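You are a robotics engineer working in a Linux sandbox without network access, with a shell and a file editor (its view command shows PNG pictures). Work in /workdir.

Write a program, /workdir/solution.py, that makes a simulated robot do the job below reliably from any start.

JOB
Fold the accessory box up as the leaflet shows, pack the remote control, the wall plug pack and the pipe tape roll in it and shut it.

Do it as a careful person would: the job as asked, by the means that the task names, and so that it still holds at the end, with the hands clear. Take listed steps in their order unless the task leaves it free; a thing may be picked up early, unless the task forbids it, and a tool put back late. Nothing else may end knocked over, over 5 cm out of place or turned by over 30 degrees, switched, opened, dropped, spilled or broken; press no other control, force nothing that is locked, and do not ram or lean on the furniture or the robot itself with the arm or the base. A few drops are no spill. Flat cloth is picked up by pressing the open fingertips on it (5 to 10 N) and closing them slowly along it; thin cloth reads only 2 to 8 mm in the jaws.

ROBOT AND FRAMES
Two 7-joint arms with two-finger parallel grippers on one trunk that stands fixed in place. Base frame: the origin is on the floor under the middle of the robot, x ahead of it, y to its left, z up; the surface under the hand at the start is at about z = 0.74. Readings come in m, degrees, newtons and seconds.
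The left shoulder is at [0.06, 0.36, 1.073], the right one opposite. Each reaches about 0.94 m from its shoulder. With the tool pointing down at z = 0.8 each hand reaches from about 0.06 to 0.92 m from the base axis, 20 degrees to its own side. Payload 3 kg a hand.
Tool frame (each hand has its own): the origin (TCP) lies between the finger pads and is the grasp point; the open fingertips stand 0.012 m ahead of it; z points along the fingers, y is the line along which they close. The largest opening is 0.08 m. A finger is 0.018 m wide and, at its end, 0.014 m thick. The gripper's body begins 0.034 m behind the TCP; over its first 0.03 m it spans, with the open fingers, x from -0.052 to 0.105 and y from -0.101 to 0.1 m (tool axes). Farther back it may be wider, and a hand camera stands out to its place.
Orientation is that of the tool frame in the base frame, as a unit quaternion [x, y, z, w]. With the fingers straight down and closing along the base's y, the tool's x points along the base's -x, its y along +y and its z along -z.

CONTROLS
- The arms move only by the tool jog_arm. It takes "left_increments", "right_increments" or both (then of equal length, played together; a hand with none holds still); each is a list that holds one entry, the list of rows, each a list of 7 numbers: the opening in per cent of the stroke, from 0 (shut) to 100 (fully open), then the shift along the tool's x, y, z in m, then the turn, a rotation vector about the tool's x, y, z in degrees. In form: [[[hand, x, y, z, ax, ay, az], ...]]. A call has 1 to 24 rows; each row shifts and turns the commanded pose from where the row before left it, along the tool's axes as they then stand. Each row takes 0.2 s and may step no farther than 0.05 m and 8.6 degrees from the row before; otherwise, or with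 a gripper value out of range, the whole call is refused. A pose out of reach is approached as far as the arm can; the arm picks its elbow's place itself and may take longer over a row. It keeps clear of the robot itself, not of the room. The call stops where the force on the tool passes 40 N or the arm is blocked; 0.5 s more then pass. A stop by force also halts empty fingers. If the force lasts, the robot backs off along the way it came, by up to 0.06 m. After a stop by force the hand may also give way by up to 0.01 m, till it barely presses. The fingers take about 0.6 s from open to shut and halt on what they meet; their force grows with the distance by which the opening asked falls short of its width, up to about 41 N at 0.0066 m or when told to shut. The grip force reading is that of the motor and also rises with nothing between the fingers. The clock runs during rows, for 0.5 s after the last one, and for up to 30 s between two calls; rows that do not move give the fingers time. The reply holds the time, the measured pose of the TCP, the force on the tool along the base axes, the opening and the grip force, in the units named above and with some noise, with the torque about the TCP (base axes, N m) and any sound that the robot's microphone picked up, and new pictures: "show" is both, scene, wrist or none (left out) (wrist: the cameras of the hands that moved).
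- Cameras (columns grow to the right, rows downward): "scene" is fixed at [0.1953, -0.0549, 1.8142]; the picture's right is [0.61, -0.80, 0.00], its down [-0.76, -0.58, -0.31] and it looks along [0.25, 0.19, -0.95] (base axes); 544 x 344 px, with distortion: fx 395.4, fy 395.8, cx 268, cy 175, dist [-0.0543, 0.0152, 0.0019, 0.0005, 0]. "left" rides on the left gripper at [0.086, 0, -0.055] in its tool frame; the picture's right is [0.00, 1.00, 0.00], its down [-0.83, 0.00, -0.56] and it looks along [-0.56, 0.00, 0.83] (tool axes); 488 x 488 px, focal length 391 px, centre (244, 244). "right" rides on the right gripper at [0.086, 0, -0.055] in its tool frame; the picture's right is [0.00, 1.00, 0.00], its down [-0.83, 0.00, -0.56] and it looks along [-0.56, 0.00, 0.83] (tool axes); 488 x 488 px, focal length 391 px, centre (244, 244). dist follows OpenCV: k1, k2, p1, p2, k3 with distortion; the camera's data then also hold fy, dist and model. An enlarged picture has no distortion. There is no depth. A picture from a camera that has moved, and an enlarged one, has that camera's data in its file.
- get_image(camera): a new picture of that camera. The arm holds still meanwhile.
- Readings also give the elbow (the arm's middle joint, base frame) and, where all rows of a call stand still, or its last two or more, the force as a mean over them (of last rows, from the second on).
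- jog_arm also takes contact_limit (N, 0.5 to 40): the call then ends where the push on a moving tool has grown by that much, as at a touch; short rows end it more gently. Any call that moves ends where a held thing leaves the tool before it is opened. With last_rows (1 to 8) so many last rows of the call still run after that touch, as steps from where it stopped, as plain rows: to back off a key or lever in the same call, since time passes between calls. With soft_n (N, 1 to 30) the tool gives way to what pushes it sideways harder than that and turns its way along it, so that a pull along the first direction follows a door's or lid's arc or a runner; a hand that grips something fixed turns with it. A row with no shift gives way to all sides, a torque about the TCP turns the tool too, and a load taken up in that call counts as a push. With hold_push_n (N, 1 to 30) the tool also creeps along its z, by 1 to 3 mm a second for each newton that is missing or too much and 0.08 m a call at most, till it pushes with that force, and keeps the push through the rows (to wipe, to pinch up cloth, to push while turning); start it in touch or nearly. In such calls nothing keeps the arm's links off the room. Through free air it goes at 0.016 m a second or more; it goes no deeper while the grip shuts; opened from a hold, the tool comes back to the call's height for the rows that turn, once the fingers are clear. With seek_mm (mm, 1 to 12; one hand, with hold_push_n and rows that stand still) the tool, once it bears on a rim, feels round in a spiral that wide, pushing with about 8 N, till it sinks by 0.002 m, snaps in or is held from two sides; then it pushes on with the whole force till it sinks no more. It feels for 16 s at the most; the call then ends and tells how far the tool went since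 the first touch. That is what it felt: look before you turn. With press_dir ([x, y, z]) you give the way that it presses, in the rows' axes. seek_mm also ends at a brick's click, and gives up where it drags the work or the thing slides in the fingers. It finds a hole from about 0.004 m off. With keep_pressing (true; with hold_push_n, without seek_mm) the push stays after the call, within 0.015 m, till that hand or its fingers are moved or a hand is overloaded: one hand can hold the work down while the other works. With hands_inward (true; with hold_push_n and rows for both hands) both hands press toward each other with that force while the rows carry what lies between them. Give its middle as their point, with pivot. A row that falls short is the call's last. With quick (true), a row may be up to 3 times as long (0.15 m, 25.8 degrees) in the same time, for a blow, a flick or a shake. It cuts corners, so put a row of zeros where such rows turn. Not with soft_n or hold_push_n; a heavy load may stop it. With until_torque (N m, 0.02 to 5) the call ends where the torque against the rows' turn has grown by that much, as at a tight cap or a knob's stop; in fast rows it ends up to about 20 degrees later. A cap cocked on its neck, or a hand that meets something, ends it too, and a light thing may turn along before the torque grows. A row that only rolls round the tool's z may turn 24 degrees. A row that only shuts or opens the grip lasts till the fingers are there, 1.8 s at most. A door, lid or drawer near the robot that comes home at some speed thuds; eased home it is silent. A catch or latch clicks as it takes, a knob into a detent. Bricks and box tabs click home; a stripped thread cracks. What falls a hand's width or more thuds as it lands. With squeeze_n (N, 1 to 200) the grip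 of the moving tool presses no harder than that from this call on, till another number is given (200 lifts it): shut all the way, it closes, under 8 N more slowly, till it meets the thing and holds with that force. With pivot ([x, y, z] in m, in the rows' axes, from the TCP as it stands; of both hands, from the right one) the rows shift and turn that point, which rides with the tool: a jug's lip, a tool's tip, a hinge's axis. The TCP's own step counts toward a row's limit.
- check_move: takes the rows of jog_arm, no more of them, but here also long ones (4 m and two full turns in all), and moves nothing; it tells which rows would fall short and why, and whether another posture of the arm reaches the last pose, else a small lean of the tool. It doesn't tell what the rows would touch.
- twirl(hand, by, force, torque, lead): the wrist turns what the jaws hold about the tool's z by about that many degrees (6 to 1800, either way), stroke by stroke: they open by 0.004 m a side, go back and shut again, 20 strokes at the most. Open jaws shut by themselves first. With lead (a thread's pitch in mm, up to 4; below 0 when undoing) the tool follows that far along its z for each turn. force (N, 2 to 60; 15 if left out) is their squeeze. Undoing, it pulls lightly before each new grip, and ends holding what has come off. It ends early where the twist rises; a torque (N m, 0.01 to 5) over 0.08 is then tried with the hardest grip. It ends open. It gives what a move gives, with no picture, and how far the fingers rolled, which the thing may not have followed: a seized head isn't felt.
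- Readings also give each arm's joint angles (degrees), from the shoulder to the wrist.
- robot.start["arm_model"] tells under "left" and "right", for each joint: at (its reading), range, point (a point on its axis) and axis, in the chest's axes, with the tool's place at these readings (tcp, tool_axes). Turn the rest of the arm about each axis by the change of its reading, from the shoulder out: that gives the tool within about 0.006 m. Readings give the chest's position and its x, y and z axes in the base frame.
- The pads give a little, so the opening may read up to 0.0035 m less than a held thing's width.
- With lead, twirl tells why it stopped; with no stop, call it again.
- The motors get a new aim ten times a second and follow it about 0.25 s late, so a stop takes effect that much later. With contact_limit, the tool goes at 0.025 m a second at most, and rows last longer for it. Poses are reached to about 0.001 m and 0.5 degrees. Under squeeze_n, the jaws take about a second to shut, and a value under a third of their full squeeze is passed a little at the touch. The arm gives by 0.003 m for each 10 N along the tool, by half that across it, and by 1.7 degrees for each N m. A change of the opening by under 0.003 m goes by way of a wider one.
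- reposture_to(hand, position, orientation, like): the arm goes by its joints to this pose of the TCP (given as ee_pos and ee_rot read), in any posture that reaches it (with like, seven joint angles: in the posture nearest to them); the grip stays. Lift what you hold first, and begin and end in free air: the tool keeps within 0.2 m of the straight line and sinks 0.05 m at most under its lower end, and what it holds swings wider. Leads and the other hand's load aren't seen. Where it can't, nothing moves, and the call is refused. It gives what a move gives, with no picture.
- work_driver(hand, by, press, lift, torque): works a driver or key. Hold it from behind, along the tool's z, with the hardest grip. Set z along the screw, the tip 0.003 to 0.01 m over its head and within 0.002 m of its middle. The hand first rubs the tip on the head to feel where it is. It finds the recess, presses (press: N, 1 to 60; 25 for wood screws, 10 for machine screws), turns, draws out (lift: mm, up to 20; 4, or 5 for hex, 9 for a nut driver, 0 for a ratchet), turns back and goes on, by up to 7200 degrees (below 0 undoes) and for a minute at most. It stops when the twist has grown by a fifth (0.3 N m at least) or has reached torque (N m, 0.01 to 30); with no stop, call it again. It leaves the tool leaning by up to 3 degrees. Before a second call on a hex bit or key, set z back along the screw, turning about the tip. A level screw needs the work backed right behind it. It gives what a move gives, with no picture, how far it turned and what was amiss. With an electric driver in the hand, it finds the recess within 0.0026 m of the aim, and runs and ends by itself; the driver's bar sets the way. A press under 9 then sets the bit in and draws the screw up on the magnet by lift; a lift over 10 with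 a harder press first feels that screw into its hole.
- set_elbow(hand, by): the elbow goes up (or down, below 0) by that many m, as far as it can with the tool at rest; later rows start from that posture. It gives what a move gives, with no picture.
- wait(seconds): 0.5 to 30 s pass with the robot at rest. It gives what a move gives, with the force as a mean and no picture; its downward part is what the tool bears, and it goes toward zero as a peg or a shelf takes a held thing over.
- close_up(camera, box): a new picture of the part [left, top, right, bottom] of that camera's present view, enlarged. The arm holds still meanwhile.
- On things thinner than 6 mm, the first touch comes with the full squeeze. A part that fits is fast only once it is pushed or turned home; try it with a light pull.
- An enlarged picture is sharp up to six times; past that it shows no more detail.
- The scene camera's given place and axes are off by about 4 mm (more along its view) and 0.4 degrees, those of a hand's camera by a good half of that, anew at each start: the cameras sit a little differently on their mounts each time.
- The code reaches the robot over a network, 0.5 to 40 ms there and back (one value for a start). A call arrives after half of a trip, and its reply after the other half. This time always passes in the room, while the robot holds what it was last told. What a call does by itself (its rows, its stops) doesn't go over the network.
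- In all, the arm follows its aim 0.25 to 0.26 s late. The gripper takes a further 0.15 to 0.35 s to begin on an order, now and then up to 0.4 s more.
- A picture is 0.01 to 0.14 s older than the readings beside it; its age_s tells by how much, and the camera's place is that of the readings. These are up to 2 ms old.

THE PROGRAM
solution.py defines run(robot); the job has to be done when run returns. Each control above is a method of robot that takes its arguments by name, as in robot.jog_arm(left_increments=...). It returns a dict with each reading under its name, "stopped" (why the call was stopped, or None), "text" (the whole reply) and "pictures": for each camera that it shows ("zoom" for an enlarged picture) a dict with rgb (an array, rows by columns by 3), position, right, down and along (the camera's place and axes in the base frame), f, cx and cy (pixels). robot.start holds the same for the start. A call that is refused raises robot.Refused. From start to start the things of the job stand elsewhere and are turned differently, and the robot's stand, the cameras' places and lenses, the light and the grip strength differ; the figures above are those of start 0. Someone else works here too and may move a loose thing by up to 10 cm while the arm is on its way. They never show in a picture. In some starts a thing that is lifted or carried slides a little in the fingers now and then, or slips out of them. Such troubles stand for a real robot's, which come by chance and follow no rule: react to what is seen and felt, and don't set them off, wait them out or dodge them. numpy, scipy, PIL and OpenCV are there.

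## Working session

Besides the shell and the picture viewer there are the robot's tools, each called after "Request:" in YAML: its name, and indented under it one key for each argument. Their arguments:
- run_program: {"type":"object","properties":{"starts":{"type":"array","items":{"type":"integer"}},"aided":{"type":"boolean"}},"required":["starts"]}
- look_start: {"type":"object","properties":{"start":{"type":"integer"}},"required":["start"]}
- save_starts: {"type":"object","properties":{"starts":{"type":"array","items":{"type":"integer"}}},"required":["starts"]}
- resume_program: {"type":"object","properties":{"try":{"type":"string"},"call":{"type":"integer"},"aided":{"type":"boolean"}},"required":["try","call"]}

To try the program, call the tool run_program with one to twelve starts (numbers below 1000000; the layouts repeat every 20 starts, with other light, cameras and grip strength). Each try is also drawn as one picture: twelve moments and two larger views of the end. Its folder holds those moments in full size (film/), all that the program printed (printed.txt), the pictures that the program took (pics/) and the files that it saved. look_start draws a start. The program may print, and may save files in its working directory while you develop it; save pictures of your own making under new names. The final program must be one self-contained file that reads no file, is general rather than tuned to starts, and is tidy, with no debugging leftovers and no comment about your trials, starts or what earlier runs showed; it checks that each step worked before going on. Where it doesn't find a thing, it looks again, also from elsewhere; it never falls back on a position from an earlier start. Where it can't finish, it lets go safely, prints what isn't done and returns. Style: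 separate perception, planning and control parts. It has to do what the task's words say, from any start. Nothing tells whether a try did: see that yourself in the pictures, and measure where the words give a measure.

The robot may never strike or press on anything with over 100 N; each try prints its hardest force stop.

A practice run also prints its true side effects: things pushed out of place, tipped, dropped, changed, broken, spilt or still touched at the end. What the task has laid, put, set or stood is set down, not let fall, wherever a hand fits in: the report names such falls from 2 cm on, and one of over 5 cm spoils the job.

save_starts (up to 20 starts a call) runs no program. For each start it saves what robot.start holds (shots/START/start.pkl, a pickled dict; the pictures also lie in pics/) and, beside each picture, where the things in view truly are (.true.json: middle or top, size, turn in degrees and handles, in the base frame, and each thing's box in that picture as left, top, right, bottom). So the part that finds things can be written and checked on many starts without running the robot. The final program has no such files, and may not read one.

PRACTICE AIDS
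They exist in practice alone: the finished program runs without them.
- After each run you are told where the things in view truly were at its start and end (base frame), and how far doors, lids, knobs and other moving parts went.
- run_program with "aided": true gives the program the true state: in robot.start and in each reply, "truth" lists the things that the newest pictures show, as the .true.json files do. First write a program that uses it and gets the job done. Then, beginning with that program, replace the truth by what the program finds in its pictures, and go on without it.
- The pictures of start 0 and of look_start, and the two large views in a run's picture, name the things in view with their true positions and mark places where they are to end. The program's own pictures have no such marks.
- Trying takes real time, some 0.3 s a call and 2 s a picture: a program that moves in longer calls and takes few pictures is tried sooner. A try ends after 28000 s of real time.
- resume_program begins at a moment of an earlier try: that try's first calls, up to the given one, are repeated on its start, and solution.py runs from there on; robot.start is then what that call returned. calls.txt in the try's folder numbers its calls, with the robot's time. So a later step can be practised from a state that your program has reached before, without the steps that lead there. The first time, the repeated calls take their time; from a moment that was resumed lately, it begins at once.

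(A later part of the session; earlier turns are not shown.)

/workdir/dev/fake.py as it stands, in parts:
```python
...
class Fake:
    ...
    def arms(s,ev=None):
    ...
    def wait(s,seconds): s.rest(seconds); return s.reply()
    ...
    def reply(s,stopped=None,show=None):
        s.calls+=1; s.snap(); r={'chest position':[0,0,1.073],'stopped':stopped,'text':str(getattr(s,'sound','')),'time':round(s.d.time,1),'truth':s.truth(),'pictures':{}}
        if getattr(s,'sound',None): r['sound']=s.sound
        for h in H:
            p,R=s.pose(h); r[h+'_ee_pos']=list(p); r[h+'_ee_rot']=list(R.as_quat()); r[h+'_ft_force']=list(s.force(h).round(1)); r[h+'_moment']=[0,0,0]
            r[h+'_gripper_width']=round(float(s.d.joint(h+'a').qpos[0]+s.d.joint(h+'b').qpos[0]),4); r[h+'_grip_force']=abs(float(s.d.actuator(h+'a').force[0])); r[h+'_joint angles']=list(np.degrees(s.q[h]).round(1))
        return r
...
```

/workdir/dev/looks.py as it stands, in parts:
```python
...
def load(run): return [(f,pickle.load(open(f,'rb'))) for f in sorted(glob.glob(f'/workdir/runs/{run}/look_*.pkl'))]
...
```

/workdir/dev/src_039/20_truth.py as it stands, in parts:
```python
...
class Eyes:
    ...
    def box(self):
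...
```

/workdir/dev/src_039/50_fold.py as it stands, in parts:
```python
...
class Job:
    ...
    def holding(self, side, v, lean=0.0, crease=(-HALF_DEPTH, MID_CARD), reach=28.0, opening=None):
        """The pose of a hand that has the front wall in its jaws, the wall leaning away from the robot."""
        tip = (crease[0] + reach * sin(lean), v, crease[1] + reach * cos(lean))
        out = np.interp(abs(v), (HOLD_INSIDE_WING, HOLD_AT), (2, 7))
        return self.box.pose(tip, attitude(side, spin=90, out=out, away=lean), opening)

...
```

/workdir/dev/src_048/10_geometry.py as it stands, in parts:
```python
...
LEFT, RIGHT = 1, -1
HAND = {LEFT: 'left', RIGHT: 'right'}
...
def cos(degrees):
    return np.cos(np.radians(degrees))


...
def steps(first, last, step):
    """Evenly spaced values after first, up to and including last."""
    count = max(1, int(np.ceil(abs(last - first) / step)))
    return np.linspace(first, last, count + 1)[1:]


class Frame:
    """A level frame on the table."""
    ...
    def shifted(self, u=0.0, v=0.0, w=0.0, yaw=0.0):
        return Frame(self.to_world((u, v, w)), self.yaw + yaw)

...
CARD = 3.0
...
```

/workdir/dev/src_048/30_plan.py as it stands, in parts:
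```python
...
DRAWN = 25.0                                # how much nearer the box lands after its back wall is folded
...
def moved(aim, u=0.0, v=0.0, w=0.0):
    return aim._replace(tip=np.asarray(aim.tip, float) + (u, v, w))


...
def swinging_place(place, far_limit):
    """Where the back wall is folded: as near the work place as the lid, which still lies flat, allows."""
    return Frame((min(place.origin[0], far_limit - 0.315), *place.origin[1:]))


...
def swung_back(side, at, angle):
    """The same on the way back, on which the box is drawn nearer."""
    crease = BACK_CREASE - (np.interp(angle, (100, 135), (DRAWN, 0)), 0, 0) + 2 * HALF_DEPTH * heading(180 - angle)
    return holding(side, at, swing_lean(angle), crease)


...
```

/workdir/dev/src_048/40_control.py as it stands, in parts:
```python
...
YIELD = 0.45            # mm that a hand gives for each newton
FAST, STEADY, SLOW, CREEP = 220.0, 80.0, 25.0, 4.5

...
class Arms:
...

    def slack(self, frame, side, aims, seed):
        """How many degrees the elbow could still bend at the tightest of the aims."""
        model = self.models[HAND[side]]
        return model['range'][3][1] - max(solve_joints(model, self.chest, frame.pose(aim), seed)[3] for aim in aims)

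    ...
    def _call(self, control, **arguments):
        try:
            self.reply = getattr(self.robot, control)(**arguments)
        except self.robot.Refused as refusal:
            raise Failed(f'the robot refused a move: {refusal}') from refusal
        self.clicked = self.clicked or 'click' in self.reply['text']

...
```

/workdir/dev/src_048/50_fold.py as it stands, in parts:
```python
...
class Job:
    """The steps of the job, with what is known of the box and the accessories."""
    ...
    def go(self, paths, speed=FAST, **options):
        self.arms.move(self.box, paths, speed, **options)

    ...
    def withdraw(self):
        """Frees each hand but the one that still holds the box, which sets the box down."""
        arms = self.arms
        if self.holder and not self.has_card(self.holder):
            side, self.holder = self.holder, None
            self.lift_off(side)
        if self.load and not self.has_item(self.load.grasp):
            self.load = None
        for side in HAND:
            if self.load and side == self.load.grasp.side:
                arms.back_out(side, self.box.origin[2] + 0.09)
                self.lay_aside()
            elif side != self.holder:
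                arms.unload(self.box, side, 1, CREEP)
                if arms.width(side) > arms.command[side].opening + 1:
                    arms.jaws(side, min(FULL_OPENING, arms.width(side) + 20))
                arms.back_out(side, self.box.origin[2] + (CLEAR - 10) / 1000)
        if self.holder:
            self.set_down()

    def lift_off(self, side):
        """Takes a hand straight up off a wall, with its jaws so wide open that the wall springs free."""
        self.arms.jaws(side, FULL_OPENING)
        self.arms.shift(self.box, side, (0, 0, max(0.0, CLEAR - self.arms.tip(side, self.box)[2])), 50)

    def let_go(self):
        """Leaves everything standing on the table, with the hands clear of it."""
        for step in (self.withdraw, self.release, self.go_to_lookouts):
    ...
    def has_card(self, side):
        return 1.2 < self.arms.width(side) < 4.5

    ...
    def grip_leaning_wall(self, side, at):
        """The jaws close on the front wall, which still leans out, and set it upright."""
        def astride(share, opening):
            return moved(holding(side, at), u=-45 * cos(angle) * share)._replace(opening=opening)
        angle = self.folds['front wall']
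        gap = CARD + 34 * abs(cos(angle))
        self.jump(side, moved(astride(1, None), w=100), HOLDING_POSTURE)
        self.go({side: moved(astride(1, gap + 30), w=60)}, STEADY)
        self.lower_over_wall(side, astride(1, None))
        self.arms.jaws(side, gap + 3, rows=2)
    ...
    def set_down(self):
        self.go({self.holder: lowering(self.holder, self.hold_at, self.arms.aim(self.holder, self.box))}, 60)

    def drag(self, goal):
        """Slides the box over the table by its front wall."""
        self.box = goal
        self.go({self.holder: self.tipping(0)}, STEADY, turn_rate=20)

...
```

View /workdir/runs/048_start104/film.png

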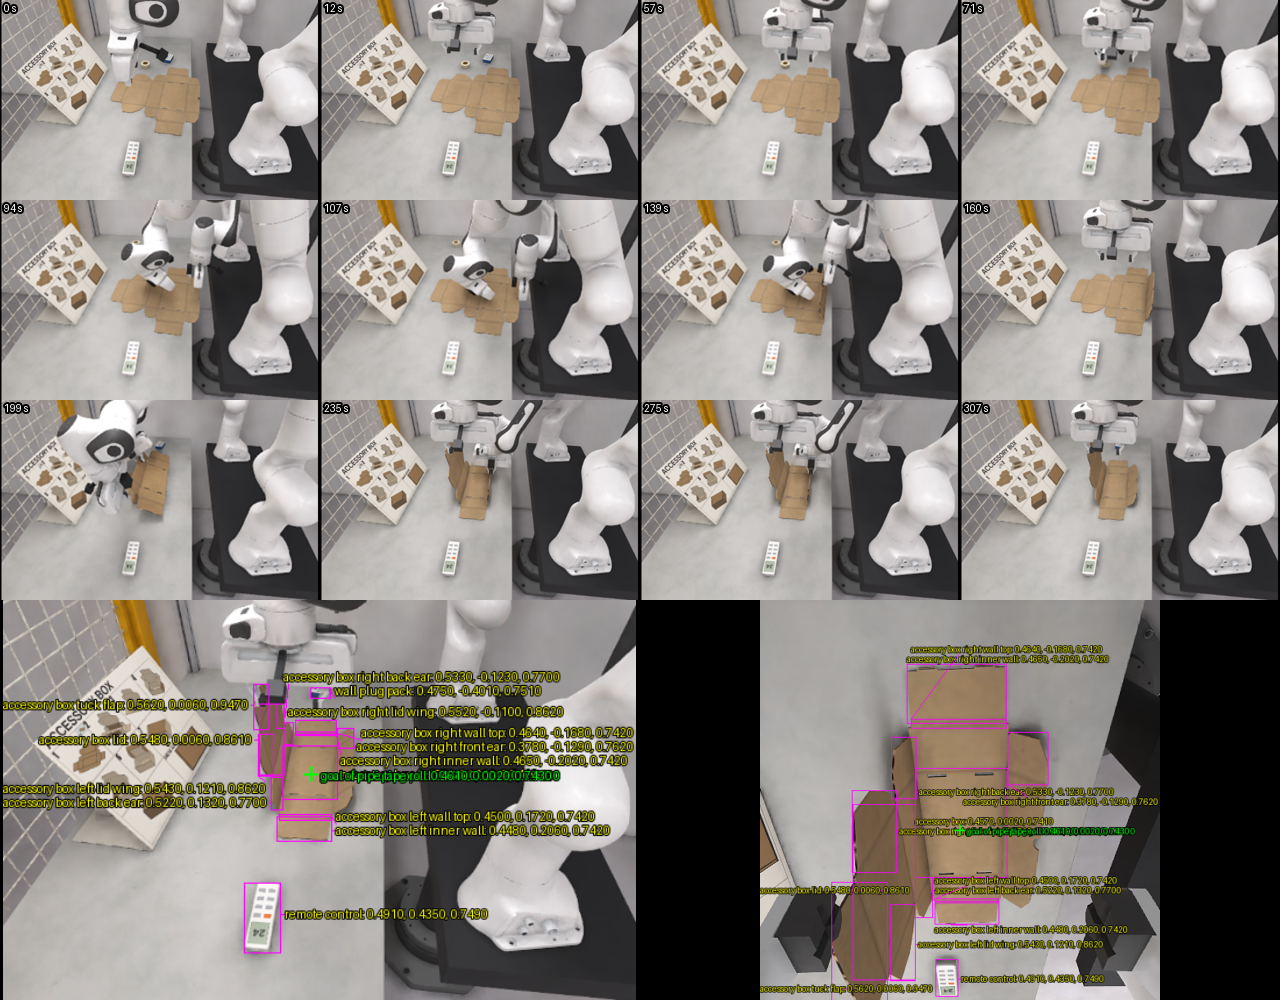

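```bash
cd /workdir/dev; awk '$1>=70 && $1<=99' ../runs/048_start104/log.txt | grep -v SEEN | sed -E 's/^ *([0-9]+) +[0-9.]+ ([^ <]+)[^|]*/\1 \2 /' | sed -E 's/ F\[[^]]*\] o[0-9.]+//g' | cut -c1-170; python - <<'E'
import pickle
d=pickle.load(open('../runs/048_start104/look_111.pkl','rb')); r=d['reply']
print({k:v for k,v in r.items() if 'elbow' in k}); print(r['text'][:900])
E
```

```text
70 go_to_lookout:3 | r [74.5,-263.0,319.9] q15,-27,9,146,5,61,-69
71 go_to_lookout:5 | r [74.5,-263.0,319.9] q15,-27,9,146,5,61,-69
72 raise_front_wall:18 
73 grip_leaning_wall:6 | r [-81.5,-69.9,130.0] q13,-2,48,156,14,20,-39
74 grip_leaning_wall:7 | r [-81.7,-70.3,89.4] q16,8,40,156,-9,12,-23
75 lower_over_wall:2 
76 lower_over_wall:4 | r [-81.4,-70.0,28.8] q35,20,16,152,-29,3,-8
77 grip_leaning_wall:9 | r [-81.3,-70.0,28.7] q35,20,16,152,-29,3,-8
78 grip_leaning_wall:10 | r [-61.4,-69.8,31.2] q31,21,19,151,-28,5,-12
79 drag:3 | r [-61.4,-68.6,31.1] q26,16,16,161,-32,-1,-16
80 swing_base_over:5 | r [-61.5,-68.7,31.1] q26,16,16,161,-32,-1,-16
81 swing_base_over:6 | l [150.5,159.6,200.0] q7,6,11,128,19,62,-171 | r [-61.4,-68.8,31.1] q26,16,16,161,-32,-1,-16
82 swing_base_over:7 | l [113.2,80.2,60.5] q11,24,19,130,19,40,-166 | r [-61.5,-68.8,31.0] q26,16,16,161,-32,-1,-16
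83 swing_base_over:8 | l [113.6,80.1,11.5] q11,31,18,129,18,35,-167 | r [-61.5,-68.8,31.0] q26,16,16,161,-32,-1,-16
84 pin:2 | l [113.5,80.3,8.0] q11,32,18,129,18,34,-167 | r [-61.5,-68.8,31.0] q26,16,16,161,-32,-1,-16
85 pin:3 | l [113.5,80.0,6.4] q11,32,18,129,18,34,-166 | r [-61.5,-68.8,31.0] q26,16,16,161,-32,-1,-16
86 pin:3 | l [113.6,80.1,6.2] q11,32,18,129,18,34,-167 | r [-61.5,-68.8,31.0] q26,16,16,161,-32,-1,-16
87 pin:3 | l [113.5,80.0,6.1] q11,32,18,129,18,34,-166 | r [-61.5,-68.8,31.0] q26,16,16,161,-32,-1,-16
88 swing_base_over:10 | l [114.6,80.3,6.0] q11,32,18,129,18,34,-166 | r [87.7,-70.5,152.2] q-37,16,71,139,-7,40,-51
89 swing_base_over:11 | l [112.6,82.2,9.7] q11,31,18,129,18,34,-167 | r [87.9,-70.5,152.3] q-37,16,71,139,-7,40,-51
90 swing_base_over:12 | l [169.2,331.1,209.9] q-8,4,7,128,12,68,-185 | r [88.9,-70.3,152.5] q-37,16,71,139,-7,40,-51
91 swing_base_over:13 | l [169.0,330.3,209.8] q-8,4,7,128,12,68,-185 | r [152.6,-69.9,124.9] q-21,42,53,110,-10,70,-51
92 swing_base_over:16 | r [166.3,-69.9,113.7] q-19,46,51,106,-11,72,-51
93 swing_base_over:16 | r [179.6,-69.9,103.9] q-18,48,50,102,-12,73,-52
94 swing_base_over:16 | r [187.2,-69.2,88.1] q-16,50,48,100,-13,73,-52
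95 swing_base_over:18 | r [187.4,-69.4,87.7] q-16,50,48,100,-13,72,-52
96 swing_base_over:19 | r [-42.3,-69.9,123.8] q-77,12,120,164,-15,18,-32
97 swing_base_over:19 | r [-78.7,-70.7,71.9] q-56,-8,121,162,57,12,-80
98 set_down:1 | r [-61.7,-70.0,30.5] q-68,-20,138,156,85,15,-101
99 drag:3 | r [-62.0,-70.4,30.5] q-80,-31,132,144,75,27,-104
{'left_elbow': [0.0162, 0.3577, 1.3972], 'right_elbow': [0.0859, -0.1432, 1.318]}
time: 235.1
left_ee_pos: [0.462, 0.2307, 1.0725]
left_ee_rot: [0.707, 0.708, 0.001, -0.001]
left_ft_force: [0.0, 0.4, -1.0]
left_mean force: [0.11, -0.05, 0.11]
left_moment: [-0.02, 0.04, 0.0]
left_gripper_width: 0.0802
left_grip_force: 0.1
left_joint angles: [11.1, -21.8, 6.4, 141.2, 2.6, 60.5, -74.1]
left_elbow: [0.0162, 0.3577, 1.3972]
right_ee_pos: [0.3825, -0.0718, 0.7826]
right_ee_rot: [0.706, -0.705, -0.041, -0.044]
right_ft_force: [0.1, 0.5, 2.2]
right_mean force: [-0.2, 0.09, 3.14]
right_moment: [-0.06, -0.15, 0.1]
right_gripper_width: 0.0024
right_grip_force: 41.6
right_joint angles: [-80.3, -31.2, 131.6, 143.8, 74.9, 27.4, -104.7]
right_elbow: [0.0859, -0.1432, 1.318]
left joints allow a turn about the tool's z of: [140.0, -230.0]
right joints allow a turn about the tool's z of: [220.0, -110.0]
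chest position: [-0.0, 0.0, 1.0731]
chest axes: [[1.0, 0.0, 0.0001], [0.0, 1.0, 0.0
```

```bash
cd /workdir/runs; for f in 04[678]*/log.txt; do python3 - "$f" <<'E'
import sys,re
f=sys.argv[1]; L=open(f).read().split('\n')
last={}; worst={'l':0,'r':0}; at={}
for l in L:
    for m in re.finditer(r'\| ([lr]) \[[^]]*\] F\[[^]]*\] o[0-9.]+ q([-0-9,]+)',l):
        q=list(map(int,m.group(2).split(','))); last[m.group(1)]=q
        if 'drag:3<fold_back_wall' in l: at=(m.group(1),q)
        if abs(q[0])>worst[m.group(1)]: worst[m.group(1)]=abs(q[0])
print(f.split('/')[0],at,worst)
E
done
```

```text
046_start60 ('r', [10, 22, 24, 148, -22, 8, -37]) {'l': 63, 'r': 63}
046_start61 ('r', [20, 20, 18, 149, -4, 7, -50]) {'l': 62, 'r': 60}
046_start62 ('r', [32, 20, 9, 148, 17, 8, -66]) {'l': 64, 'r': 64}
046_start63 ('l', [18, 21, 18, 149, -6, 7, -49]) {'l': 62, 'r': 61}
046_start64 ('r', [11, 21, 24, 150, -22, 7, -36]) {'l': 69, 'r': 76}
046_start65 ('r', [20, 21, 17, 149, -4, 7, -50]) {'l': 61, 'r': 61}
046_start66 ('r', [24, 20, 15, 149, 3, 7, -56]) {'l': 60, 'r': 61}
046_start67 ('r', [40, 20, 3, 148, 27, 8, -74]) {'l': 76, 'r': 65}
046_start68 ('r', [25, 20, 14, 149, 6, 7, -58]) {'l': 61, 'r': 61}
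046_start69 ('r', [36, 19, 7, 150, 22, 7, -69]) {'l': 68, 'r': 67}
046_start70 ('r', [31, 20, 10, 149, 14, 7, -64]) {'l': 61, 'r': 61}
046_start71 ('l', [21, 20, 17, 149, 0, 7, -54]) {'l': 60, 'r': 59}
047_start72 ('r', [17, 20, 20, 152, -11, 5, -43]) {'l': 70, 'r': 74}
047_start73 ('l', [18, 21, 18, 149, -6, 7, -49]) {'l': 60, 'r': 61}
047_start74 ('r', [19, 21, 18, 149, -5, 7, -50]) {'l': 61, 'r': 61}
047_start75 ('r', [37, 20, 6, 148, 22, 8, -70]) {'l': 60, 'r': 62}
047_start76 ('l', [20, 19, 18, 150, -1, 7, -52]) {'l': 68, 'r': 68}
047_start77 ('r', [36, 20, 6, 148, 22, 8, -70]) {'l': 60, 'r': 60}
047_start78 ('l', [19, 21, 18, 149, -6, 7, -49]) {'l': 60, 'r': 60}
047_start79 ('r', [-8, 4, 7, 128, 12, 68, -185]) {'l': 85, 'r': 69}
047_start82 ('r', [31, 20, 10, 149, 15, 7, -64]) {'l': 66, 'r': 65}
047_start87 ('r', [40, 20, 3, 148, 26, 8, -73]) {'l': 77, 'r': 66}
048_start100 ('r', [9, 22, 24, 148, -22, 8, -37]) {'l': 63, 'r': 63}
048_start101 ('r', [20, 21, 17, 149, -3, 7, -51]) {'l': 60, 'r': 60}
048_start102 ('r', [33, 20, 9, 148, 17, 7, -66]) {'l': 66, 'r': 66}
048_start103 ('l', [20, 21, 17, 149, -4, 7, -51]) {'l': 60, 'r': 61}
048_start104 ('r', [-80, -31, 132, 144, 75, 27, -104]) {'l': 14, 'r': 81}
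048_start105 ('r', [20, 21, 17, 149, -3, 7, -51]) {'l': 61, 'r': 60}
048_start106 ('r', [23, 20, 15, 149, 2, 7, -55]) {'l': 64, 'r': 60}
048_start107 ('r', [40, 20, 3, 148, 28, 8, -74]) {'l': 74, 'r': 66}
```

```bash
cd /workdir/dev; python - <<'E'
import pickle,glob,numpy as np,collections
rows=collections.defaultdict(list)
for f in sorted(glob.glob('../runs/04[678]_*/look_*.pkl')):
    d=pickle.load(open(f,'rb')); h=d['holder']
    if h:
        n='left' if h==1 else 'right'; e=d['reply'][n+'_elbow']
        rows[d['where'][-1].split(':')[0] if d['where'] else ''].append((h*e[1],e[2],f.split('/')[2]))
for k,v in rows.items():
    v.sort(); print(k,len(v),[(round(a,3),round(b,3),c) for a,b,c in v[:1]+[x for x in v if '104' not in x[2]][:3]+v[-1:]])
print(d['models']['right']['range'])
E
cat > /workdir/solution.py <<'E'
def run(robot):
    def show(r):
        print(r['right_joint angles'], r['right_elbow'], r['right_ee_pos'], r['right_ft_force'], r['right_gripper_width'], r.get('stopped'), r['time'], r['text'][:200].split('time')[0])
    show(robot.start)
    show(robot.set_elbow(hand='right', by=0.15))
    show(robot.wait(seconds=0.5))
    show(robot.set_elbow(hand='right', by=0.15))
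E
```

```text
fold_back_wall 30 [(0.143, 1.316, '048_start104'), (0.236, 1.339, '046_start67'), (0.237, 1.343, '048_start107'), (0.238, 1.344, '047_start87'), (0.306, 1.335, '047_start79')]
fold_ears 58 [(0.283, 1.336, '046_start63'), (0.283, 1.336, '046_start63'), (0.283, 1.338, '047_start87'), (0.283, 1.335, '048_start105'), (0.291, 1.336, '048_start107')]
fold_side_wall 58 [(0.282, 1.333, '046_start68'), (0.282, 1.333, '046_start68'), (0.283, 1.337, '046_start64'), (0.284, 1.343, '047_start72'), (0.291, 1.336, '048_start107')]
fold_wing 58 [(0.266, 1.333, '046_start61'), (0.266, 1.333, '046_start61'), (0.266, 1.334, '047_start87'), (0.267, 1.333, '046_start62'), (0.291, 1.337, '047_start73')]
look_again 6 [(0.14, 1.316, '048_start104'), (0.262, 1.363, '047_start76'), (0.262, 1.363, '047_start76')]
[[-164.0, 164.0], [-99.0, 99.0], [-164.0, 164.0], [6.0, 174.0], [-164.0, 164.0], [-33.0, 179.0], [-209.0, 119.0]]
```

Request:
resume_program:
  try: "048_start104"
  call: 101

```text
start 104: the program ran to its end; ended at 228 s after 3 calls; force stops 0; side effects: kit box front is still touched; picture: runs/049_start104/film.png
truly, at the start (base frame, m): accessory box middle [0.356, 0.072, 0.741], turned -93.0 degrees; remote control middle [0.491, 0.435, 0.749], turned 2.0 degrees; accessory box inside top [0.36, 0.072, 0.743], turned -93.0 degrees; wall plug pack middle [0.409, -0.247, 0.751], turned 77.0 degrees; pipe tape roll middle [0.534, -0.16, 0.752], turned -155.0 degrees; accessory box right lid wing middle [0.535, -0.053, 0.741], turned to 0.0 degrees (shut 90.0, open 0.0); accessory box left back ear middle [0.454, 0.194, 0.741], turned to 0.0 degrees (shut 90.0, open 0.0); accessory box left inner wall middle [0.367, 0.276, 0.741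], turned to 0.0 degrees (shut 90.0, open 0.0); accessory box left wall top middle [0.365, 0.242, 0.741], turned to 0.0 degrees (shut 90.0, open 0.0); accessory box left lid wing middle [0.547, 0.177, 0.741], turned to 0.0 degrees (shut 90.0, open 0.0); accessory box left outer wall middle [0.363, 0.207, 0.741], turned to 0.0 degrees (shut 90.0, open 0.0); accessory box right back ear middle [0.441, -0.06, 0.741], turned to 0.0 degrees (shut 90.0, open 0.0); accessory box tuck flap middle [0.628, 0.057, 0.741], turned to -0.0 degrees (shut 90.0, open 0.0); accessory box lid middle [0.54, 0.062, 0.741], turned to -0.0 degrees (shut 90.0, open 0.0); accessory box right inner wall middle [0.345, -0.132, 0.741], turned to 0.0 degrees (shut 90.0, open 0.0); accessory box left front ear middle [0.271, 0.204, 0.741], turned to -0.0 degrees (shut 90.0, open 0.0)
truly, at the end (base frame, m): accessory box middle [0.445, 0.0, 0.742], turned -90.0 degrees; remote control middle [0.491, 0.435, 0.749], turned 2.0 degrees; accessory box inside top [0.449, 0.0, 0.743], turned -90.0 degrees; accessory box right front ear middle [0.383, -0.127, 0.772], turned to 0.0 degrees (shut 90.0, open 0.0); accessory box front wall middle [0.383, 0.0, 0.773], turned to 89.4 degrees (shut 90.0, open 0.0); accessory box right outer wall middle [0.445, -0.135, 0.742], turned to 0.2 degrees (shut 90.0, open 0.0); accessory box right wall top middle [0.445, -0.169, 0.742], turned to -0.0 degrees (shut 90.0, open 0.0); accessory box right back ear middle [0.518, -0.127, 0.769], turned to 0.1 degrees (shut 90.0, open 0.0); accessory box back wall middle [0.519, 0.0, 0.771], turned to 67.6 degrees (shut 90.0, open 0.0); accessory box right lid wing middle [0.546, -0.115, 0.859], turned to 0.3 degrees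 (shut 90.0, open 0.0); accessory box lid middle [0.546, 0.0, 0.858], turned to 7.2 degrees (shut 90.0, open 0.0); accessory box left front ear middle [0.383, 0.128, 0.772], turned to 0.0 degrees (shut 90.0, open 0.0); accessory box left outer wall middle [0.445, 0.135, 0.742], turned to 0.1 degrees (shut 90.0, open 0.0); accessory box left back ear middle [0.518, 0.128, 0.77], turned to 0.0 degrees (shut 90.0, open 0.0); accessory box left wall top middle [0.445, 0.17, 0.742], turned to -0.0 degrees (shut 90.0, open 0.0); accessory box tuck flap middle [0.569, 0.0, 0.943], turned to 0.3 degrees (shut 90.0, open 0.0)
truly, parts that move: accessory box right lid wing turns from 90 (shut) to 0 (open) degrees: 0 at the start, 0 to 0.4 on the way, 0.3 at the end; accessory box left back ear turns from 90 (shut) to 0 (open) degrees: 0 at the start, 0 to 0.8 on the way, 0 at the end; accessory box left inner wall turns from 90 (shut) to 0 (open) degrees: 0 at the start, 0 to 0 on the way, -0 at the end; accessory box left wall top turns from 90 (shut) to 0 (open) degrees: 0 at the start, 0 to 0 on the way, -0 at the end; accessory box left lid wing turns from 90 (shut) to 0 (open) degrees: 0 at the start, 0 to 1.4 on the way, 1.4 at the end; accessory box left outer wall turns from 90 (shut) to 0 (open) degrees: 0 at the start, 0 to 1 on the way, 0.1 at the end; accessory box right back ear turns from 90 (shut) to 0 (open) degrees: 0 at the start, -3.7 to 0.3 on the way, 0.1 at the end; accessory box tuck flap turns from 90 (shut) to 0 (open) degrees: -0 at the start, -0 to 0.3 on the way, 0.3 at the end
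[-81.0, -30.9, 132.1, 143.8, 74.3, 27.0, -104.4] [0.0899, -0.1442, 1.3144] [0.3831, -0.0719, 0.7828] [0.9, 0.7, 2.7] 0.0025 None 224.7 
[-95.9, -24.5, 146.3, 145.1, 64.2, 19.0, -98.6] [0.1241, -0.1715, 1.3312] [0.3832, -0.0718, 0.7829] [-0.4, -0.1, 4.7] 0.0025 None 225.8 
[-95.9, -24.5, 146.3, 145.1, 64.2, 19.0, -98.7] [0.1241, -0.1715, 1.3312] [0.3832, -0.0718, 0.7829] [-0.1, 1.7, 5.4] 0.0025 None 226.8 
[-105.4, -22.1, 155.1, 146.0, 58.1, 15.5, -94.8] [0.1431, -0.1877, 1.3405] [0.3831, -0.0718, 0.7829] [-0.4, -0.5, 3.9] 0.0025 None 227.9
```

```bash
cd /workdir/dev; tail -11 ../runs/048_start104/log.txt | cut -c1-230; for s in 100 101 102 103 105 106 107; do echo == $s; awk '/INJECTED drop [12] of/{print; f=1; next} /left the tool/&&/FAIL/{print; f=1; next} f&&/ITEM/{print "    ",prev_state,$0; f=0} {if (match($0,/(rc|wpp|ptr)\[[^ ]*/)) {s=$0; prev_state=""; while (match(s,/(rc|wpp|ptr)\[[^ ]*/)) {prev_state=prev_state" "substr(s,RSTART,RLENGTH); s=substr(s,RSTART+RLENGTH)}}}' ../runs/048_start$s/log.txt | cut -c1-150 | grep -A1 -E "drop 2|left the"| grep -v '^--'; done
```

```text
150 293.6 grip_upright_wall:2<hold:6 box[0,0,1]y0
!!! FAIL 150 ['grip_upright_wall', 'go'] the left hand fell short of its aim
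151 294.5 withdraw:13<let_go:4 box[0,-1,2]y0 | l [-94.3,89.8,118.7] F[0,0,0] o36.2 q8,-3,36,159,15,21,-60 | r [-61.9,-70.7,30.3] F[-1,1,4] o2.4 q-81,-31,132,144,74,27,-105
152 296.2 withdraw:16<let_go:4  | l [-94.9,136.7,136.5] F[0,-1,0] o36.2 q9,-12,31,164,23,25,-71
153 297.2 set_down:1<withdraw:18 
154 298.9 release:3<let_go:4 box[13,2,6]y2t4 bw=70 fw=45 | r [-62.2,-70.8,29.2] F[0,0,1] o35.7 q-81,-31,132,144,75,27,-105
155 300.7 release:5<let_go:4 box[12,2,1]y2 fw=42 | r [-100.6,-171.4,129.9] F[-1,0,0] o35.7 q-23,-25,66,165,53,34,-95
156 302.3 go_to_lookout:3<go_to_lookouts:3 bw=72 | l [17.4,229.4,320.4] F[0,0,0] o36.2 q11,-22,6,141,3,60,-74
157 303.4 go_to_lookout:5<go_to_lookouts:3  | l [17.4,229.7,320.1] F[0,0,0] o79.7 q11,-22,6,141,3,60,-74
158 305.9 go_to_lookout:3<go_to_lookouts:3  | r [17.5,-230.2,320.1] F[1,0,0] o35.7 q11,-22,6,141,3,61,-75
159 307.4 go_to_lookout:5<go_to_lookouts:3  | r [17.4,-229.8,320.2] F[0,0,0] o79.6 q11,-22,6,141,3,61,-75
== 100
!!! INJECTED drop 2 of remote control at v 10
      rc[-31,12,12]y180 347 ITEM remote control like 0.81 [1.4, -1.1]
!!! INJECTED drop 2 of wall plug pack at v 78
      wpp[-30,-2,14]y-90t180 453 ITEM wall plug pack like 0.38 None
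!!! INJECTED drop 2 of pipe tape roll at v 21
      ptr[-33,-21,37]y106 609 ITEM pipe tape roll like 0.85 [-17.1, -8.9]
== 101
!!! FAIL 232 ['pack', 'go'] stopped in row 10 (left hand): the held thing left the tool; the commanded pose is now the measured 
      rc[553,287,749]y169 241 ITEM remote control like 0.26 None
!!! INJECTED drop 2 of remote control at v 38
      rc[-32,35,43]y180t29 267 ITEM remote control like 0.59 None
!!! INJECTED drop 2 of wall plug pack at v 115
      wpp[-32,-124,35]y90t90 415 ITEM wall plug pack like 0.37 None
!!! FAIL 487 ['pack', 'go'] stopped in row 7 (right hand): the held thing left the tool; the commanded pose is now the measured 
      ptr[425,-217,752]y107 495 ITEM pipe tape roll like 0.42 None
== 102
!!! INJECTED drop 2 of remote control at v 131
      rc[433,178,749]y0 313 ITEM remote control like 0.30 None
!!! INJECTED drop 2 of wall plug pack at v 12
      wpp[-32,-10,14]y-90 478 ITEM wall plug pack like 0.89 [0.9, -0.4]
!!! INJECTED drop 2 of pipe tape roll at v 11
      ptr[-29,-10,37]y-112 568 ITEM pipe tape roll like 0.84 [-20.7, -10.1]
== 103
!!! INJECTED drop 2 of remote control at v 96
      rc[-29,38,44]y-180t29 310 ITEM remote control like 0.58 None
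!!! INJECTED drop 2 of wall plug pack at v 121
      wpp[431,-177,751]y91t180 490 ITEM wall plug pack like 0.38 None
== 105
!!! INJECTED drop 2 of remote control at v 87
      rc[-31,40,44]y0t30 336 ITEM remote control like 0.56 None
== 106
!!! INJECTED drop 2 of remote control at v 106
      rc[428,181,749]y0 295 ITEM remote control like 0.33 None
!!! INJECTED drop 2 of wall plug pack at v 129
      wpp[-30,-134,35]y-90t57 464 ITEM wall plug pack like 0.35 None
!!! INJECTED drop 2 of pipe tape roll at v 38
      ptr[-28,-37,15]y28t180 616 ITEM pipe tape roll like 0.89 [0.4, 0.0]
== 107
!!! INJECTED drop 2 of remote control at v 35
      rc[-31,32,42]y-1t28 344 ITEM remote control like 0.55 None
```

```bash
cd /workdir/dev; python - <<'E'
import pickle, cv2, numpy as np, re
tiles=[]
for s in (100,101,102,103,105,106,107):
    L=open(f'../runs/048_start{s}/log.txt').read().split('\n'); want=None
    for l in L:
        m=re.search(r'INJECTED drop 2 of (\w+).* at v (\d+)',l)
        if m: want=m.groups()
        elif want and 'ITEM' in l:
            n=int(l.split()[0]); d=pickle.load(open(f'../runs/048_start{s}/look_{n:03d}.pkl','rb'))
            im=d['reply']['pictures']['left' if want[0]=='remote' else 'right']['rgb'][130:430,110:380].copy()
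            cv2.putText(im,f'{s} {want[0]} v{want[1]} #{n}',(3,14),0,.5,(255,0,0),1); tiles.append(im); want=None
while len(tiles)%5: tiles.append(tiles[0]*0)
cv2.imwrite('/workdir/pics/m.png',np.vstack([np.hstack(tiles[i:i+5]) for i in range(0,len(tiles),5)])[...,::-1])
E
```

```text
(no output)
```

View /workdir/pics/m.png

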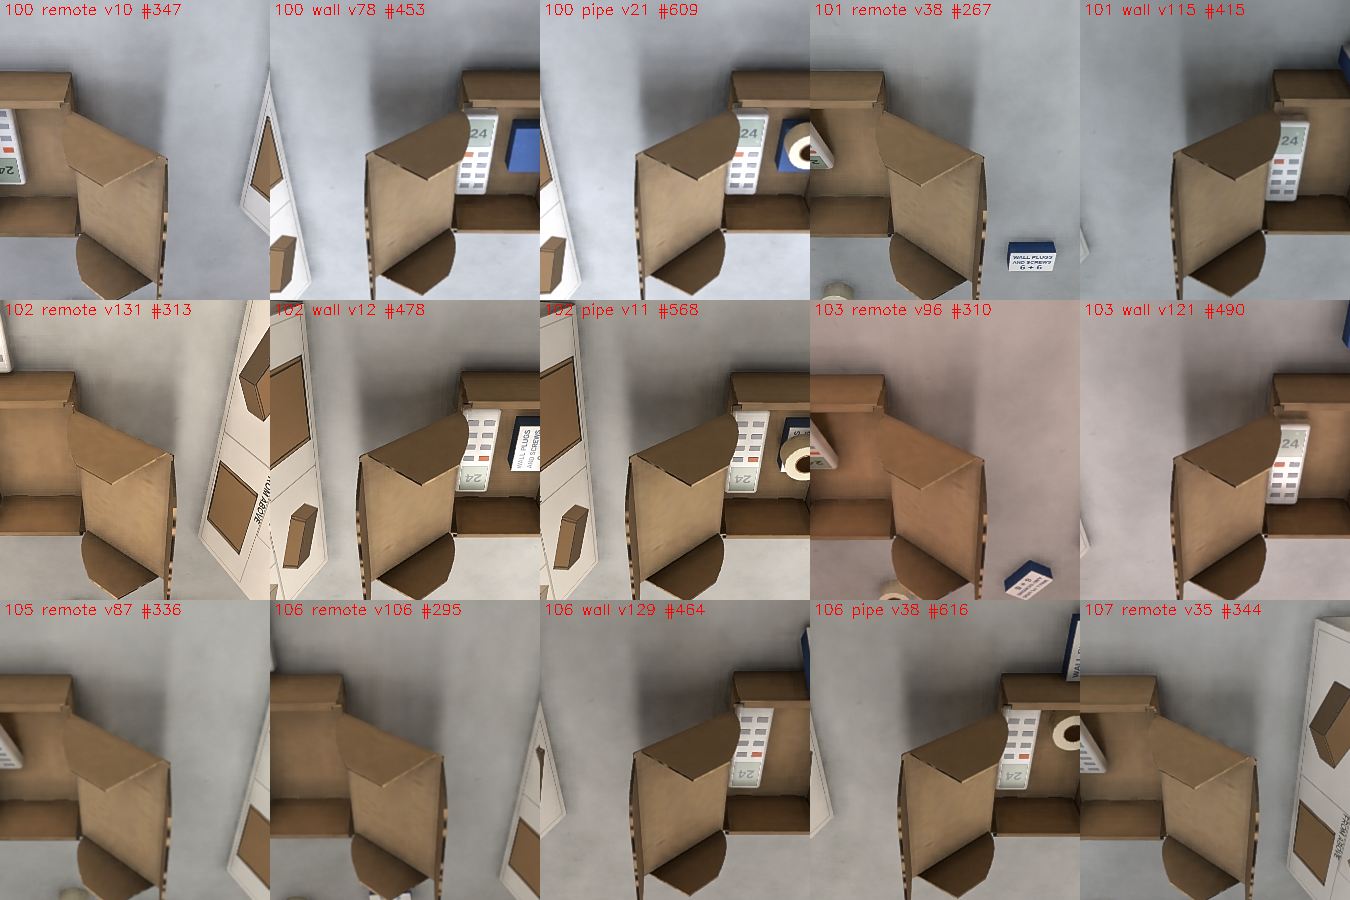

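```bash
cd /workdir/runs; for r in 048_start104 046_start64 047_start72 047_start79 046_start69 047_start76 046_start67 048_start100 048_start101; do python3 - $r <<'E'
import sys,re
r=sys.argv[1]; L=open(r+'/log.txt').read().split('\n'); side=None; out=[]; q={}
for l in L:
    for m in re.finditer(r'\| ([lr]) \[[^]]*\] F\[[^]]*\] o([0-9.]+) q([-0-9,]+)',l):
        q[m.group(1)]=m.group(3)
        if 'grip_leaning_wall:10' in l and float(m.group(2))<5: side=m.group(1)
    m=re.search(r' (grip_leaning_wall:6|grip_leaning_wall:10|swing_base_over:(5|10|18|19)|set_down:1<swing|drag:3<fold_back_wall)',l)
    if m: out.append((m.group(1),dict(q)))
print(r,' | '.join(x[side] for _,x in out[:9]))
E
done; cd ../dev; sed -n 1,60p arms.py | cut -c1-220
```

```text
048_start104 13,-2,48,156,14,20,-39 | 31,21,19,151,-28,5,-12 | 26,16,16,161,-32,-1,-16 | -37,16,71,139,-7,40,-51 | -16,50,48,100,-13,72,-52 | -77,12,120,164,-15,18,-32 | -56,-8,121,162,57,12,-80 | -68,-20,138,156,85,15,-101 | -80,-31,132,144,75,27,-104
046_start64 13,-2,48,156,14,20,-39 | 32,21,18,151,-27,4,-12 | 25,16,16,162,-32,-2,-18 | -37,16,70,139,-6,41,-52 | -16,50,47,100,-13,72,-53 | -76,12,119,164,-18,18,-30 | -7,6,57,167,-6,4,-34 | 33,14,14,165,-21,-4,-23 | 11,21,24,150,-22,7,-36
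047_start72 17,-2,40,155,18,24,-71 | 28,21,22,150,-10,8,-54 | 33,14,18,165,-2,-4,-38 | -12,5,48,142,12,40,-64 | -7,42,37,104,-1,69,-59 | 1,-13,58,164,42,22,-70 | -2,4,60,169,12,3,-45 | 37,13,16,167,-6,-6,-32 | 17,20,20,152,-11,5,-43
047_start79 12,2,51,153,-7,19,7 | 28,24,24,146,-53,10,39 | 10,19,26,158,-61,3,5 | -46,29,79,139,-25,43,-38 | -22,56,56,100,-21,74,-47 | -67,17,107,162,-32,21,-20 | -17,7,63,167,-21,5,-24 | 33,15,10,164,-37,-4,-10 | 5,23,27,149,-34,8,-27
046_start69 19,-12,32,165,30,24,-84 | 24,15,21,161,15,2,-77 | 36,15,18,162,23,-2,-60 | 25,6,9,138,16,42,-68 | 20,38,5,99,18,74,-73 | 35,-6,16,163,20,18,-58 | 38,3,20,166,26,6,-58 | 36,14,22,164,28,-4,-60 | 36,19,7,150,22,7,-69
047_start76 19,2,32,150,12,26,-80 | 24,23,22,145,-8,12,-68 | 32,15,18,163,3,-2,-44 | 6,6,29,138,13,42,-66 | 4,40,24,99,7,72,-65 | 13,-11,36,159,26,27,-64 | 20,19,18,150,-1,7,-52
046_start67 14,-12,26,165,27,27,-100 | 17,14,20,160,20,5,-99 | 38,16,16,160,30,-0,-67 | 32,8,1,136,17,42,-70 | 25,40,-2,95,22,77,-76 | 42,-5,6,161,16,19,-56 | 46,4,10,164,27,6,-61 | 39,15,19,162,36,-2,-69 | 40,20,3,148,27,8,-74
048_start100 17,2,37,152,8,21,-46 | 26,22,20,147,-19,8,-29 | 21,17,19,158,-20,1,-31 | -19,15,51,133,-1,43,-57 | -8,50,38,91,-7,76,-58 | -13,-5,61,158,26,20,-66 | -2,8,46,163,-9,6,-37 | 25,16,17,161,-24,-2,-25 | 9,22,24,148,-22,8,-37
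048_start101 10,-2,30,155,16,23,-67 | 17,20,18,150,-3,7,-56 | 22,20,16,151,-2,5,-51 | 7,19,22,121,5,47,-65 | 8,56,19,69,5,87,-66 | 11,4,28,150,10,22,-60 | 15,11,26,155,4,11,-53 | 22,19,18,154,-2,4,-49 | 20,21,17,149,-3,7,-51
import numpy as np
from kin import Kin,rod
from scipy.spatial.transform import Rotation as Rot
# capsules in the zero posture of the right arm: (joint index, a, b, r)
CAPS=[(0,(0.06,-.36,.80),(0.06,-.36,1.02),.065),(1,(0.06,-.42,1.073),(0.06,-.30,1.073),.065),(2,(0.06,-.36,1.15),(0.075,-.36,1.32),.06),
 (3,(0.142,-.42,1.389),(0.142,-.30,1.389),.06),(4,(0.07,-.36,1.46),(0.06,-.36,1.56),.06),(4,(0.06,-.29,1.57),(0.06,-.27,1.74),.036),
 (4,(0.06,-.30,1.773),(0.06,-.275,1.773),.05),(5,(0.06,-.37,1.773),(0.06,-.32,1.773),.05),(5,(0.05,-.36,1.773),(-.028,-.36,1.76),.047),
 (6,(-.028,-.36,1.735),(-.028,-.36,1.86),.046),(6,(-.028,-.435,1.912),(-.028,-.285,1.912),.032)]
CN=['l1','l2','l3','elbow','l5a','l5b','bulge','l6','l6b','l7','hand']
class Arm(Kin):
    def __init__(s,hand):
        super().__init__(hand); T0=s.fk(np.zeros(7))[4]; m=np.array([1,1 if hand=='right' else -1,1]); s.caps=[]
        for j,a,b,r in CAPS:
            R,t=T0[j]; s.caps.append((j,R.T@(m*a-t),R.T@(m*b-t),r))
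    def capsules(s,q):
        T=s.fk(q)[4]; return [(T[j][0]@a+T[j][1],T[j][0]@b+T[j][1],r) for j,a,b,r in s.caps]
def segd(p1,q1,p2,q2):
    d1=q1-p1;d2=q2-p2;r=p1-p2;a=d1@d1;e=d2@d2;f=d2@r;c=d1@r;b=d1@d2;den=a*e-b*b
    s=min(1,max(0,(b*f-c*e)/den)) if den>1e-12 else 0; t=(b*s+f)/e
    if t<0:t=0;s=min(1,max(0,-c/a))
    elif t>1:t=1;s=min(1,max(0,(b-c)/a))
    d=p1+d1*s-p2-d2*t; return (d@d)**.5
def gap(CL,CR):
    return min((segd(a,b,c,d)-r-r2,CN[i],CN[j]) for i,(a,b,r) in enumerate(CL) if i>2 for j,(c,d,r2) in enumerate(CR) if j>2)
def slide(k,q,p,R,n=20):
    p0,R0=k.fk(q)[:2]; rv=Rot.from_matrix(R@R0.T).as_rotvec()
    for i in range(1,n+1): q,ok=k.ik(p0+(p-p0)*i/n,Rot.from_rotvec(rv*i/n).as_matrix()@R0,q)
    return q,ok
if __name__=='__main__':
    import pickle
    from lib0 import *
    S=pickle.load(open('/workdir/shots/1/start.pkl','rb')); L,Rr=Arm('left'),Arm('right')
    class B: c=A(0.458,-0.0152,0.74); B=rz(2.55)
    def Wp(u,v,w,R): return W(B,u,v,w,R)[:2]
    for RL,pts in ((DOWN,[(-95,-45,3,DOWN),(-73,-70,3,DOWN),(-30,-100,3,DOWN),(-16,-130,3,DOWN),(-45,-45,3,ry(-20)@DOWN)]),(ry(25)@DOWN,[(-100,-45,35,DOWN)])):
        ql,_=slide(L,np.radians(S['left_joint angles']),*Wp(35,-10,3,RL)); print(np.degrees(ql).round(1))
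        for u,v,w,R in pts:
            q,_=slide(Rr,np.radians(S['right_joint angles']),*Wp(-138,-45,100,DOWN)); q,_=slide(Rr,q,*Wp(u,v,w,R))
            print(u,v,np.degrees(q).round(1),gap(L.capsules(ql),Rr.capsules(q)))
```

```bash
cd /workdir/dev; python - <<'E'
p='src/50_fold.py'; s=open(p).read()
s=s.replace('''        def astride(share, opening):
            return moved(holding(side, at), u=-45 * cos(angle) * share)._replace(opening=opening)
        angle = self.folds['front wall']
        gap = CARD + 34 * abs(cos(angle))
''','''        def astride(share, opening):
            aim = moved(holding(side, at), u=(0.4 * sink - 45) * cos(angle) * share, w=-sink * min(1.0, 1.5 * share))
            return aim._replace(opening=opening)
        angle = self.folds['front wall']
        sink = np.interp(angle, (42, 60), (20, 0))          # the flatter the wall, the lower the jaws must take it
        gap = CARD + (34 + 0.8 * sink) * abs(cos(angle))
''')
s=s.replace('''        if self.holder and not self.has_card(self.holder):
            side, self.holder = self.holder, None
            self.lift_off(side)
''','''        if self.holder and not self.has_card(self.holder):
            self.give_up_hold()
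''')
s=s.replace('''        if self.holder:
            self.set_down()

    def lift_off''','''        if self.holder:
            self.set_down()
            if arms.elbow_offset(self.holder) < ELBOW_ROOM:
                self.give_up_hold()

    def give_up_hold(self):
        side, self.holder = self.holder, None
        self.lift_off(side)

    def lift_off''')
open(p,'w').write(s)
p='src/40_control.py'; s=open(p).read()
s=s.replace('''    def slack(self''','''    def elbow_offset(self, side):
        """How far (m) an elbow is out to its own side of the robot."""
        return side * self.reply[HAND[side] + '_elbow'][1]

    def slack(self''')
s=s.replace('''FAST, STEADY''','''ELBOW_ROOM = 0.21       # an elbow that is nearer the robot's middle than this (m) is in the other arm's way
FAST, STEADY''',1)
open(p,'w').write(s)
p='fake.py'; s=open(p).read()
if '_elbow' not in s:
    s=s.replace("r[h+'_moment']=[0,0,0]","r[h+'_moment']=[0,0,0]; r[h+'_elbow']=[.1,.3 if h=='left' else -.3,1.34]")
    open(p,'w').write(s)
E
cat > /tmp/xr.py <<'E'


def run(robot):
    job = Job(robot); arms = job.arms; side = RIGHT
    def show(t):
        r = arms.reply
        print(t, r['right_joint angles'], r['right_elbow'], r['right_ft_force'], r['time'])
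    job.holder, job.first_side, job.felt_table, job.far_limit = side, -side, True, 0.66
    job.place = Frame((0.4447, 0, 0.7400)); job.box = swinging_place(job.place, job.far_limit)
    arms.command[side] = arms.command[side]._replace(opening=0)
    show('start')
    for _ in range(3):
        arms._call('set_elbow', hand='right', by=0.1); show('elbow')
    job.go({side: [swung_back(side, 70, angle) for angle in steps(152, 20, 6)]}, STEADY); show('back')
    job.box = job.box.shifted(u=-DRAWN)
    job.set_down(); show('down')
    job.drag(job.place); show('place')
E
./mk.sh eyes /tmp/xr.py
```

```text
(no output)
```

Request:
resume_program:
  try: "048_start104"
  call: 94

```text
start 104: the program crashed; ended at 209 s after 4 calls; force stops 1, the hardest at 49 N; side effects: kit box front is still touched; picture: runs/050_start104/film.png
truly, at the start (base frame, m): accessory box middle [0.356, 0.072, 0.741], turned -93.0 degrees; remote control middle [0.491, 0.435, 0.749], turned 2.0 degrees; accessory box inside top [0.36, 0.072, 0.743], turned -93.0 degrees; wall plug pack middle [0.409, -0.247, 0.751], turned 77.0 degrees; pipe tape roll middle [0.534, -0.16, 0.752], turned -155.0 degrees; accessory box right lid wing middle [0.535, -0.053, 0.741], turned to 0.0 degrees (shut 90.0, open 0.0); accessory box left back ear middle [0.454, 0.194, 0.741], turned to 0.0 degrees (shut 90.0, open 0.0); accessory box left inner wall middle [0.367, 0.276, 0.741], turned to 0.0 degrees (shut 90.0, open 0.0); accessory box left wall top middle [0.365, 0.242, 0.741], turned to 0.0 degrees (shut 90.0, open 0.0); accessory box left lid wing middle [0.547, 0.177, 0.741], turned to 0.0 degrees (shut 90.0, open 0.0); accessory box left outer wall middle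 [0.363, 0.207, 0.741], turned to 0.0 degrees (shut 90.0, open 0.0); accessory box right back ear middle [0.441, -0.06, 0.741], turned to 0.0 degrees (shut 90.0, open 0.0); accessory box tuck flap middle [0.628, 0.057, 0.741], turned to -0.0 degrees (shut 90.0, open 0.0); accessory box lid middle [0.54, 0.062, 0.741], turned to -0.0 degrees (shut 90.0, open 0.0); accessory box right inner wall middle [0.345, -0.132, 0.741], turned to 0.0 degrees (shut 90.0, open 0.0); accessory box left front ear middle [0.271, 0.204, 0.741], turned to -0.0 degrees (shut 90.0, open 0.0)
truly, at the end (base frame, m): accessory box middle [0.351, 0.001, 0.803], turned -90.0 degrees; remote control middle [0.491, 0.435, 0.749], turned 2.0 degrees; accessory box inside top [0.353, 0.001, 0.799], turned -90.0 degrees; wall plug pack middle [0.474, -0.4, 0.751], turned 77.0 degrees; pipe tape roll middle [0.635, -0.4, 0.752], turned -155.0 degrees; accessory box right front ear middle [0.34, -0.126, 0.894], turned to 0.0 degrees (shut 90.0, open 0.0); accessory box front wall middle [0.341, 0.001, 0.895], turned to 8.4 degrees (shut 90.0, open 0.0); accessory box right outer wall middle [0.35, -0.134, 0.803], turned to -0.9 degrees (shut 90.0, open 0.0); accessory box right inner wall middle [0.349, -0.203, 0.803], turned to -0.0 degrees (shut 90.0, open 0.0); accessory box right back ear middle [0.391, -0.126, 0.742], turned to 0.3 degrees (shut 90.0, open 0.0); accessory box back wall middle [0.393, 0.001, 0.742], turned to 80.0 degrees (shut 90.0, open 0.0); accessory box left front ear middle [0.341, 0.129, 0.894], turned to 0.0 degrees (shut 90.0, open 0.0); accessory box right lid wing middle [0.484, -0.115, 0.749], turned to 0.4 degrees (shut 90.0, open 0.0); accessory box lid middle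 [0.484, 0.001, 0.748], turned to 7.2 degrees (shut 90.0, open 0.0); accessory box left outer wall middle [0.352, 0.136, 0.803], turned to -0.2 degrees (shut 90.0, open 0.0); accessory box left inner wall middle [0.352, 0.205, 0.803], turned to -0.0 degrees (shut 90.0, open 0.0)
truly, parts that move: accessory box right lid wing turns from 90 (shut) to 0 (open) degrees: 0 at the start, 0 to 0.4 on the way, 0.4 at the end; accessory box left back ear turns from 90 (shut) to 0 (open) degrees: 0 at the start, 0 to 0.8 on the way, 0.8 at the end; accessory box left inner wall turns from 90 (shut) to 0 (open) degrees: 0 at the start, 0 to 0 on the way, -0 at the end; accessory box left wall top turns from 90 (shut) to 0 (open) degrees: 0 at the start, 0 to 0 on the way, -0 at the end; accessory box left lid wing turns from 90 (shut) to 0 (open) degrees: 0 at the start, 0 to 1.4 on the way, 1.4 at the end; accessory box left outer wall turns from 90 (shut) to 0 (open) degrees: 0 at the start, -0.2 to 1 on the way, -0.2 at the end; accessory box right back ear turns from 90 (shut) to 0 (open) degrees: 0 at the start, -4.3 to 0.3 on the way, 0.3 at the end; accessory box tuck flap turns from 90 (shut) to 0 (open) degrees: -0 at the start, -0 to 0.2 on the way, 0.2 at the end
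start [-16.4, 50.1, 47.9, 100.1, -12.6, 72.5, -52.4] [0.345, -0.3828, 1.2332] [3.4, -0.7, 10.2] 201.2
elbow [2.2, 40.2, 25.5, 100.5, 6.2, 71.3, -64.9] [0.3187, -0.3105, 1.2651] [1.7, -0.1, 6.7] 202.6
elbow [11.2, 38.2, 15.2, 100.3, 12.9, 72.1, -69.4] [0.309, -0.2883, 1.2706] [1.8, -0.3, 8.1] 203.6
elbow [11.2, 38.2, 15.2, 100.3, 12.9, 72.1, -69.4] [0.309, -0.2883, 1.2706] [2.3, 0.8, 6.3] 204.4
Traceback (most recent call last):
  File "solution.py", line 2069, in run
    job.go({side: [swung_back(side, 70, angle) for angle in steps(152, 20, 6)]}, STEADY); show('back')
    ~~~~~~^^^^^^^^^^^^^^^^^^^^^^^^^^^^^^^^^^^^^^^^^^^^^^^^^^^^^^^^^^^^^^^^^^^^^^^^^^^^^^
  File "solution.py", line 1201, in go
    self.arms.move(self.box, paths, speed, **options)
    ~~~~~~~~~~~~~~^^^^^^^^^^^^^^^^^^^^^^^^^^^^^^^^^^^
  File "solution.py", line 1036, in move
    self._check([side for side in paths if np.any(np.abs(np.array(rows[side])[:, 1:]) > 1e-9)], speed)
    ~~~~~~~~~~~^^^^^^^^^^^^^^^^^^^^^^^^^^^^^^^^^^^^^^^^^^^^^^^^^^^^^^^^^^^^^^^^^^^^^^^^^^^^^^^^^^^^^^^
  File "solution.py", line 1128, in _check
    raise (Slipped if 'left the tool' in self.reply['stopped'] else Stopped)(self.reply['stopped'])
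<run_path>.Stopped: stopped in row 22 (right hand): the force on the tool passed its limit at 49 N (the readings are from after the stop); the commanded pose is now the measured one
```

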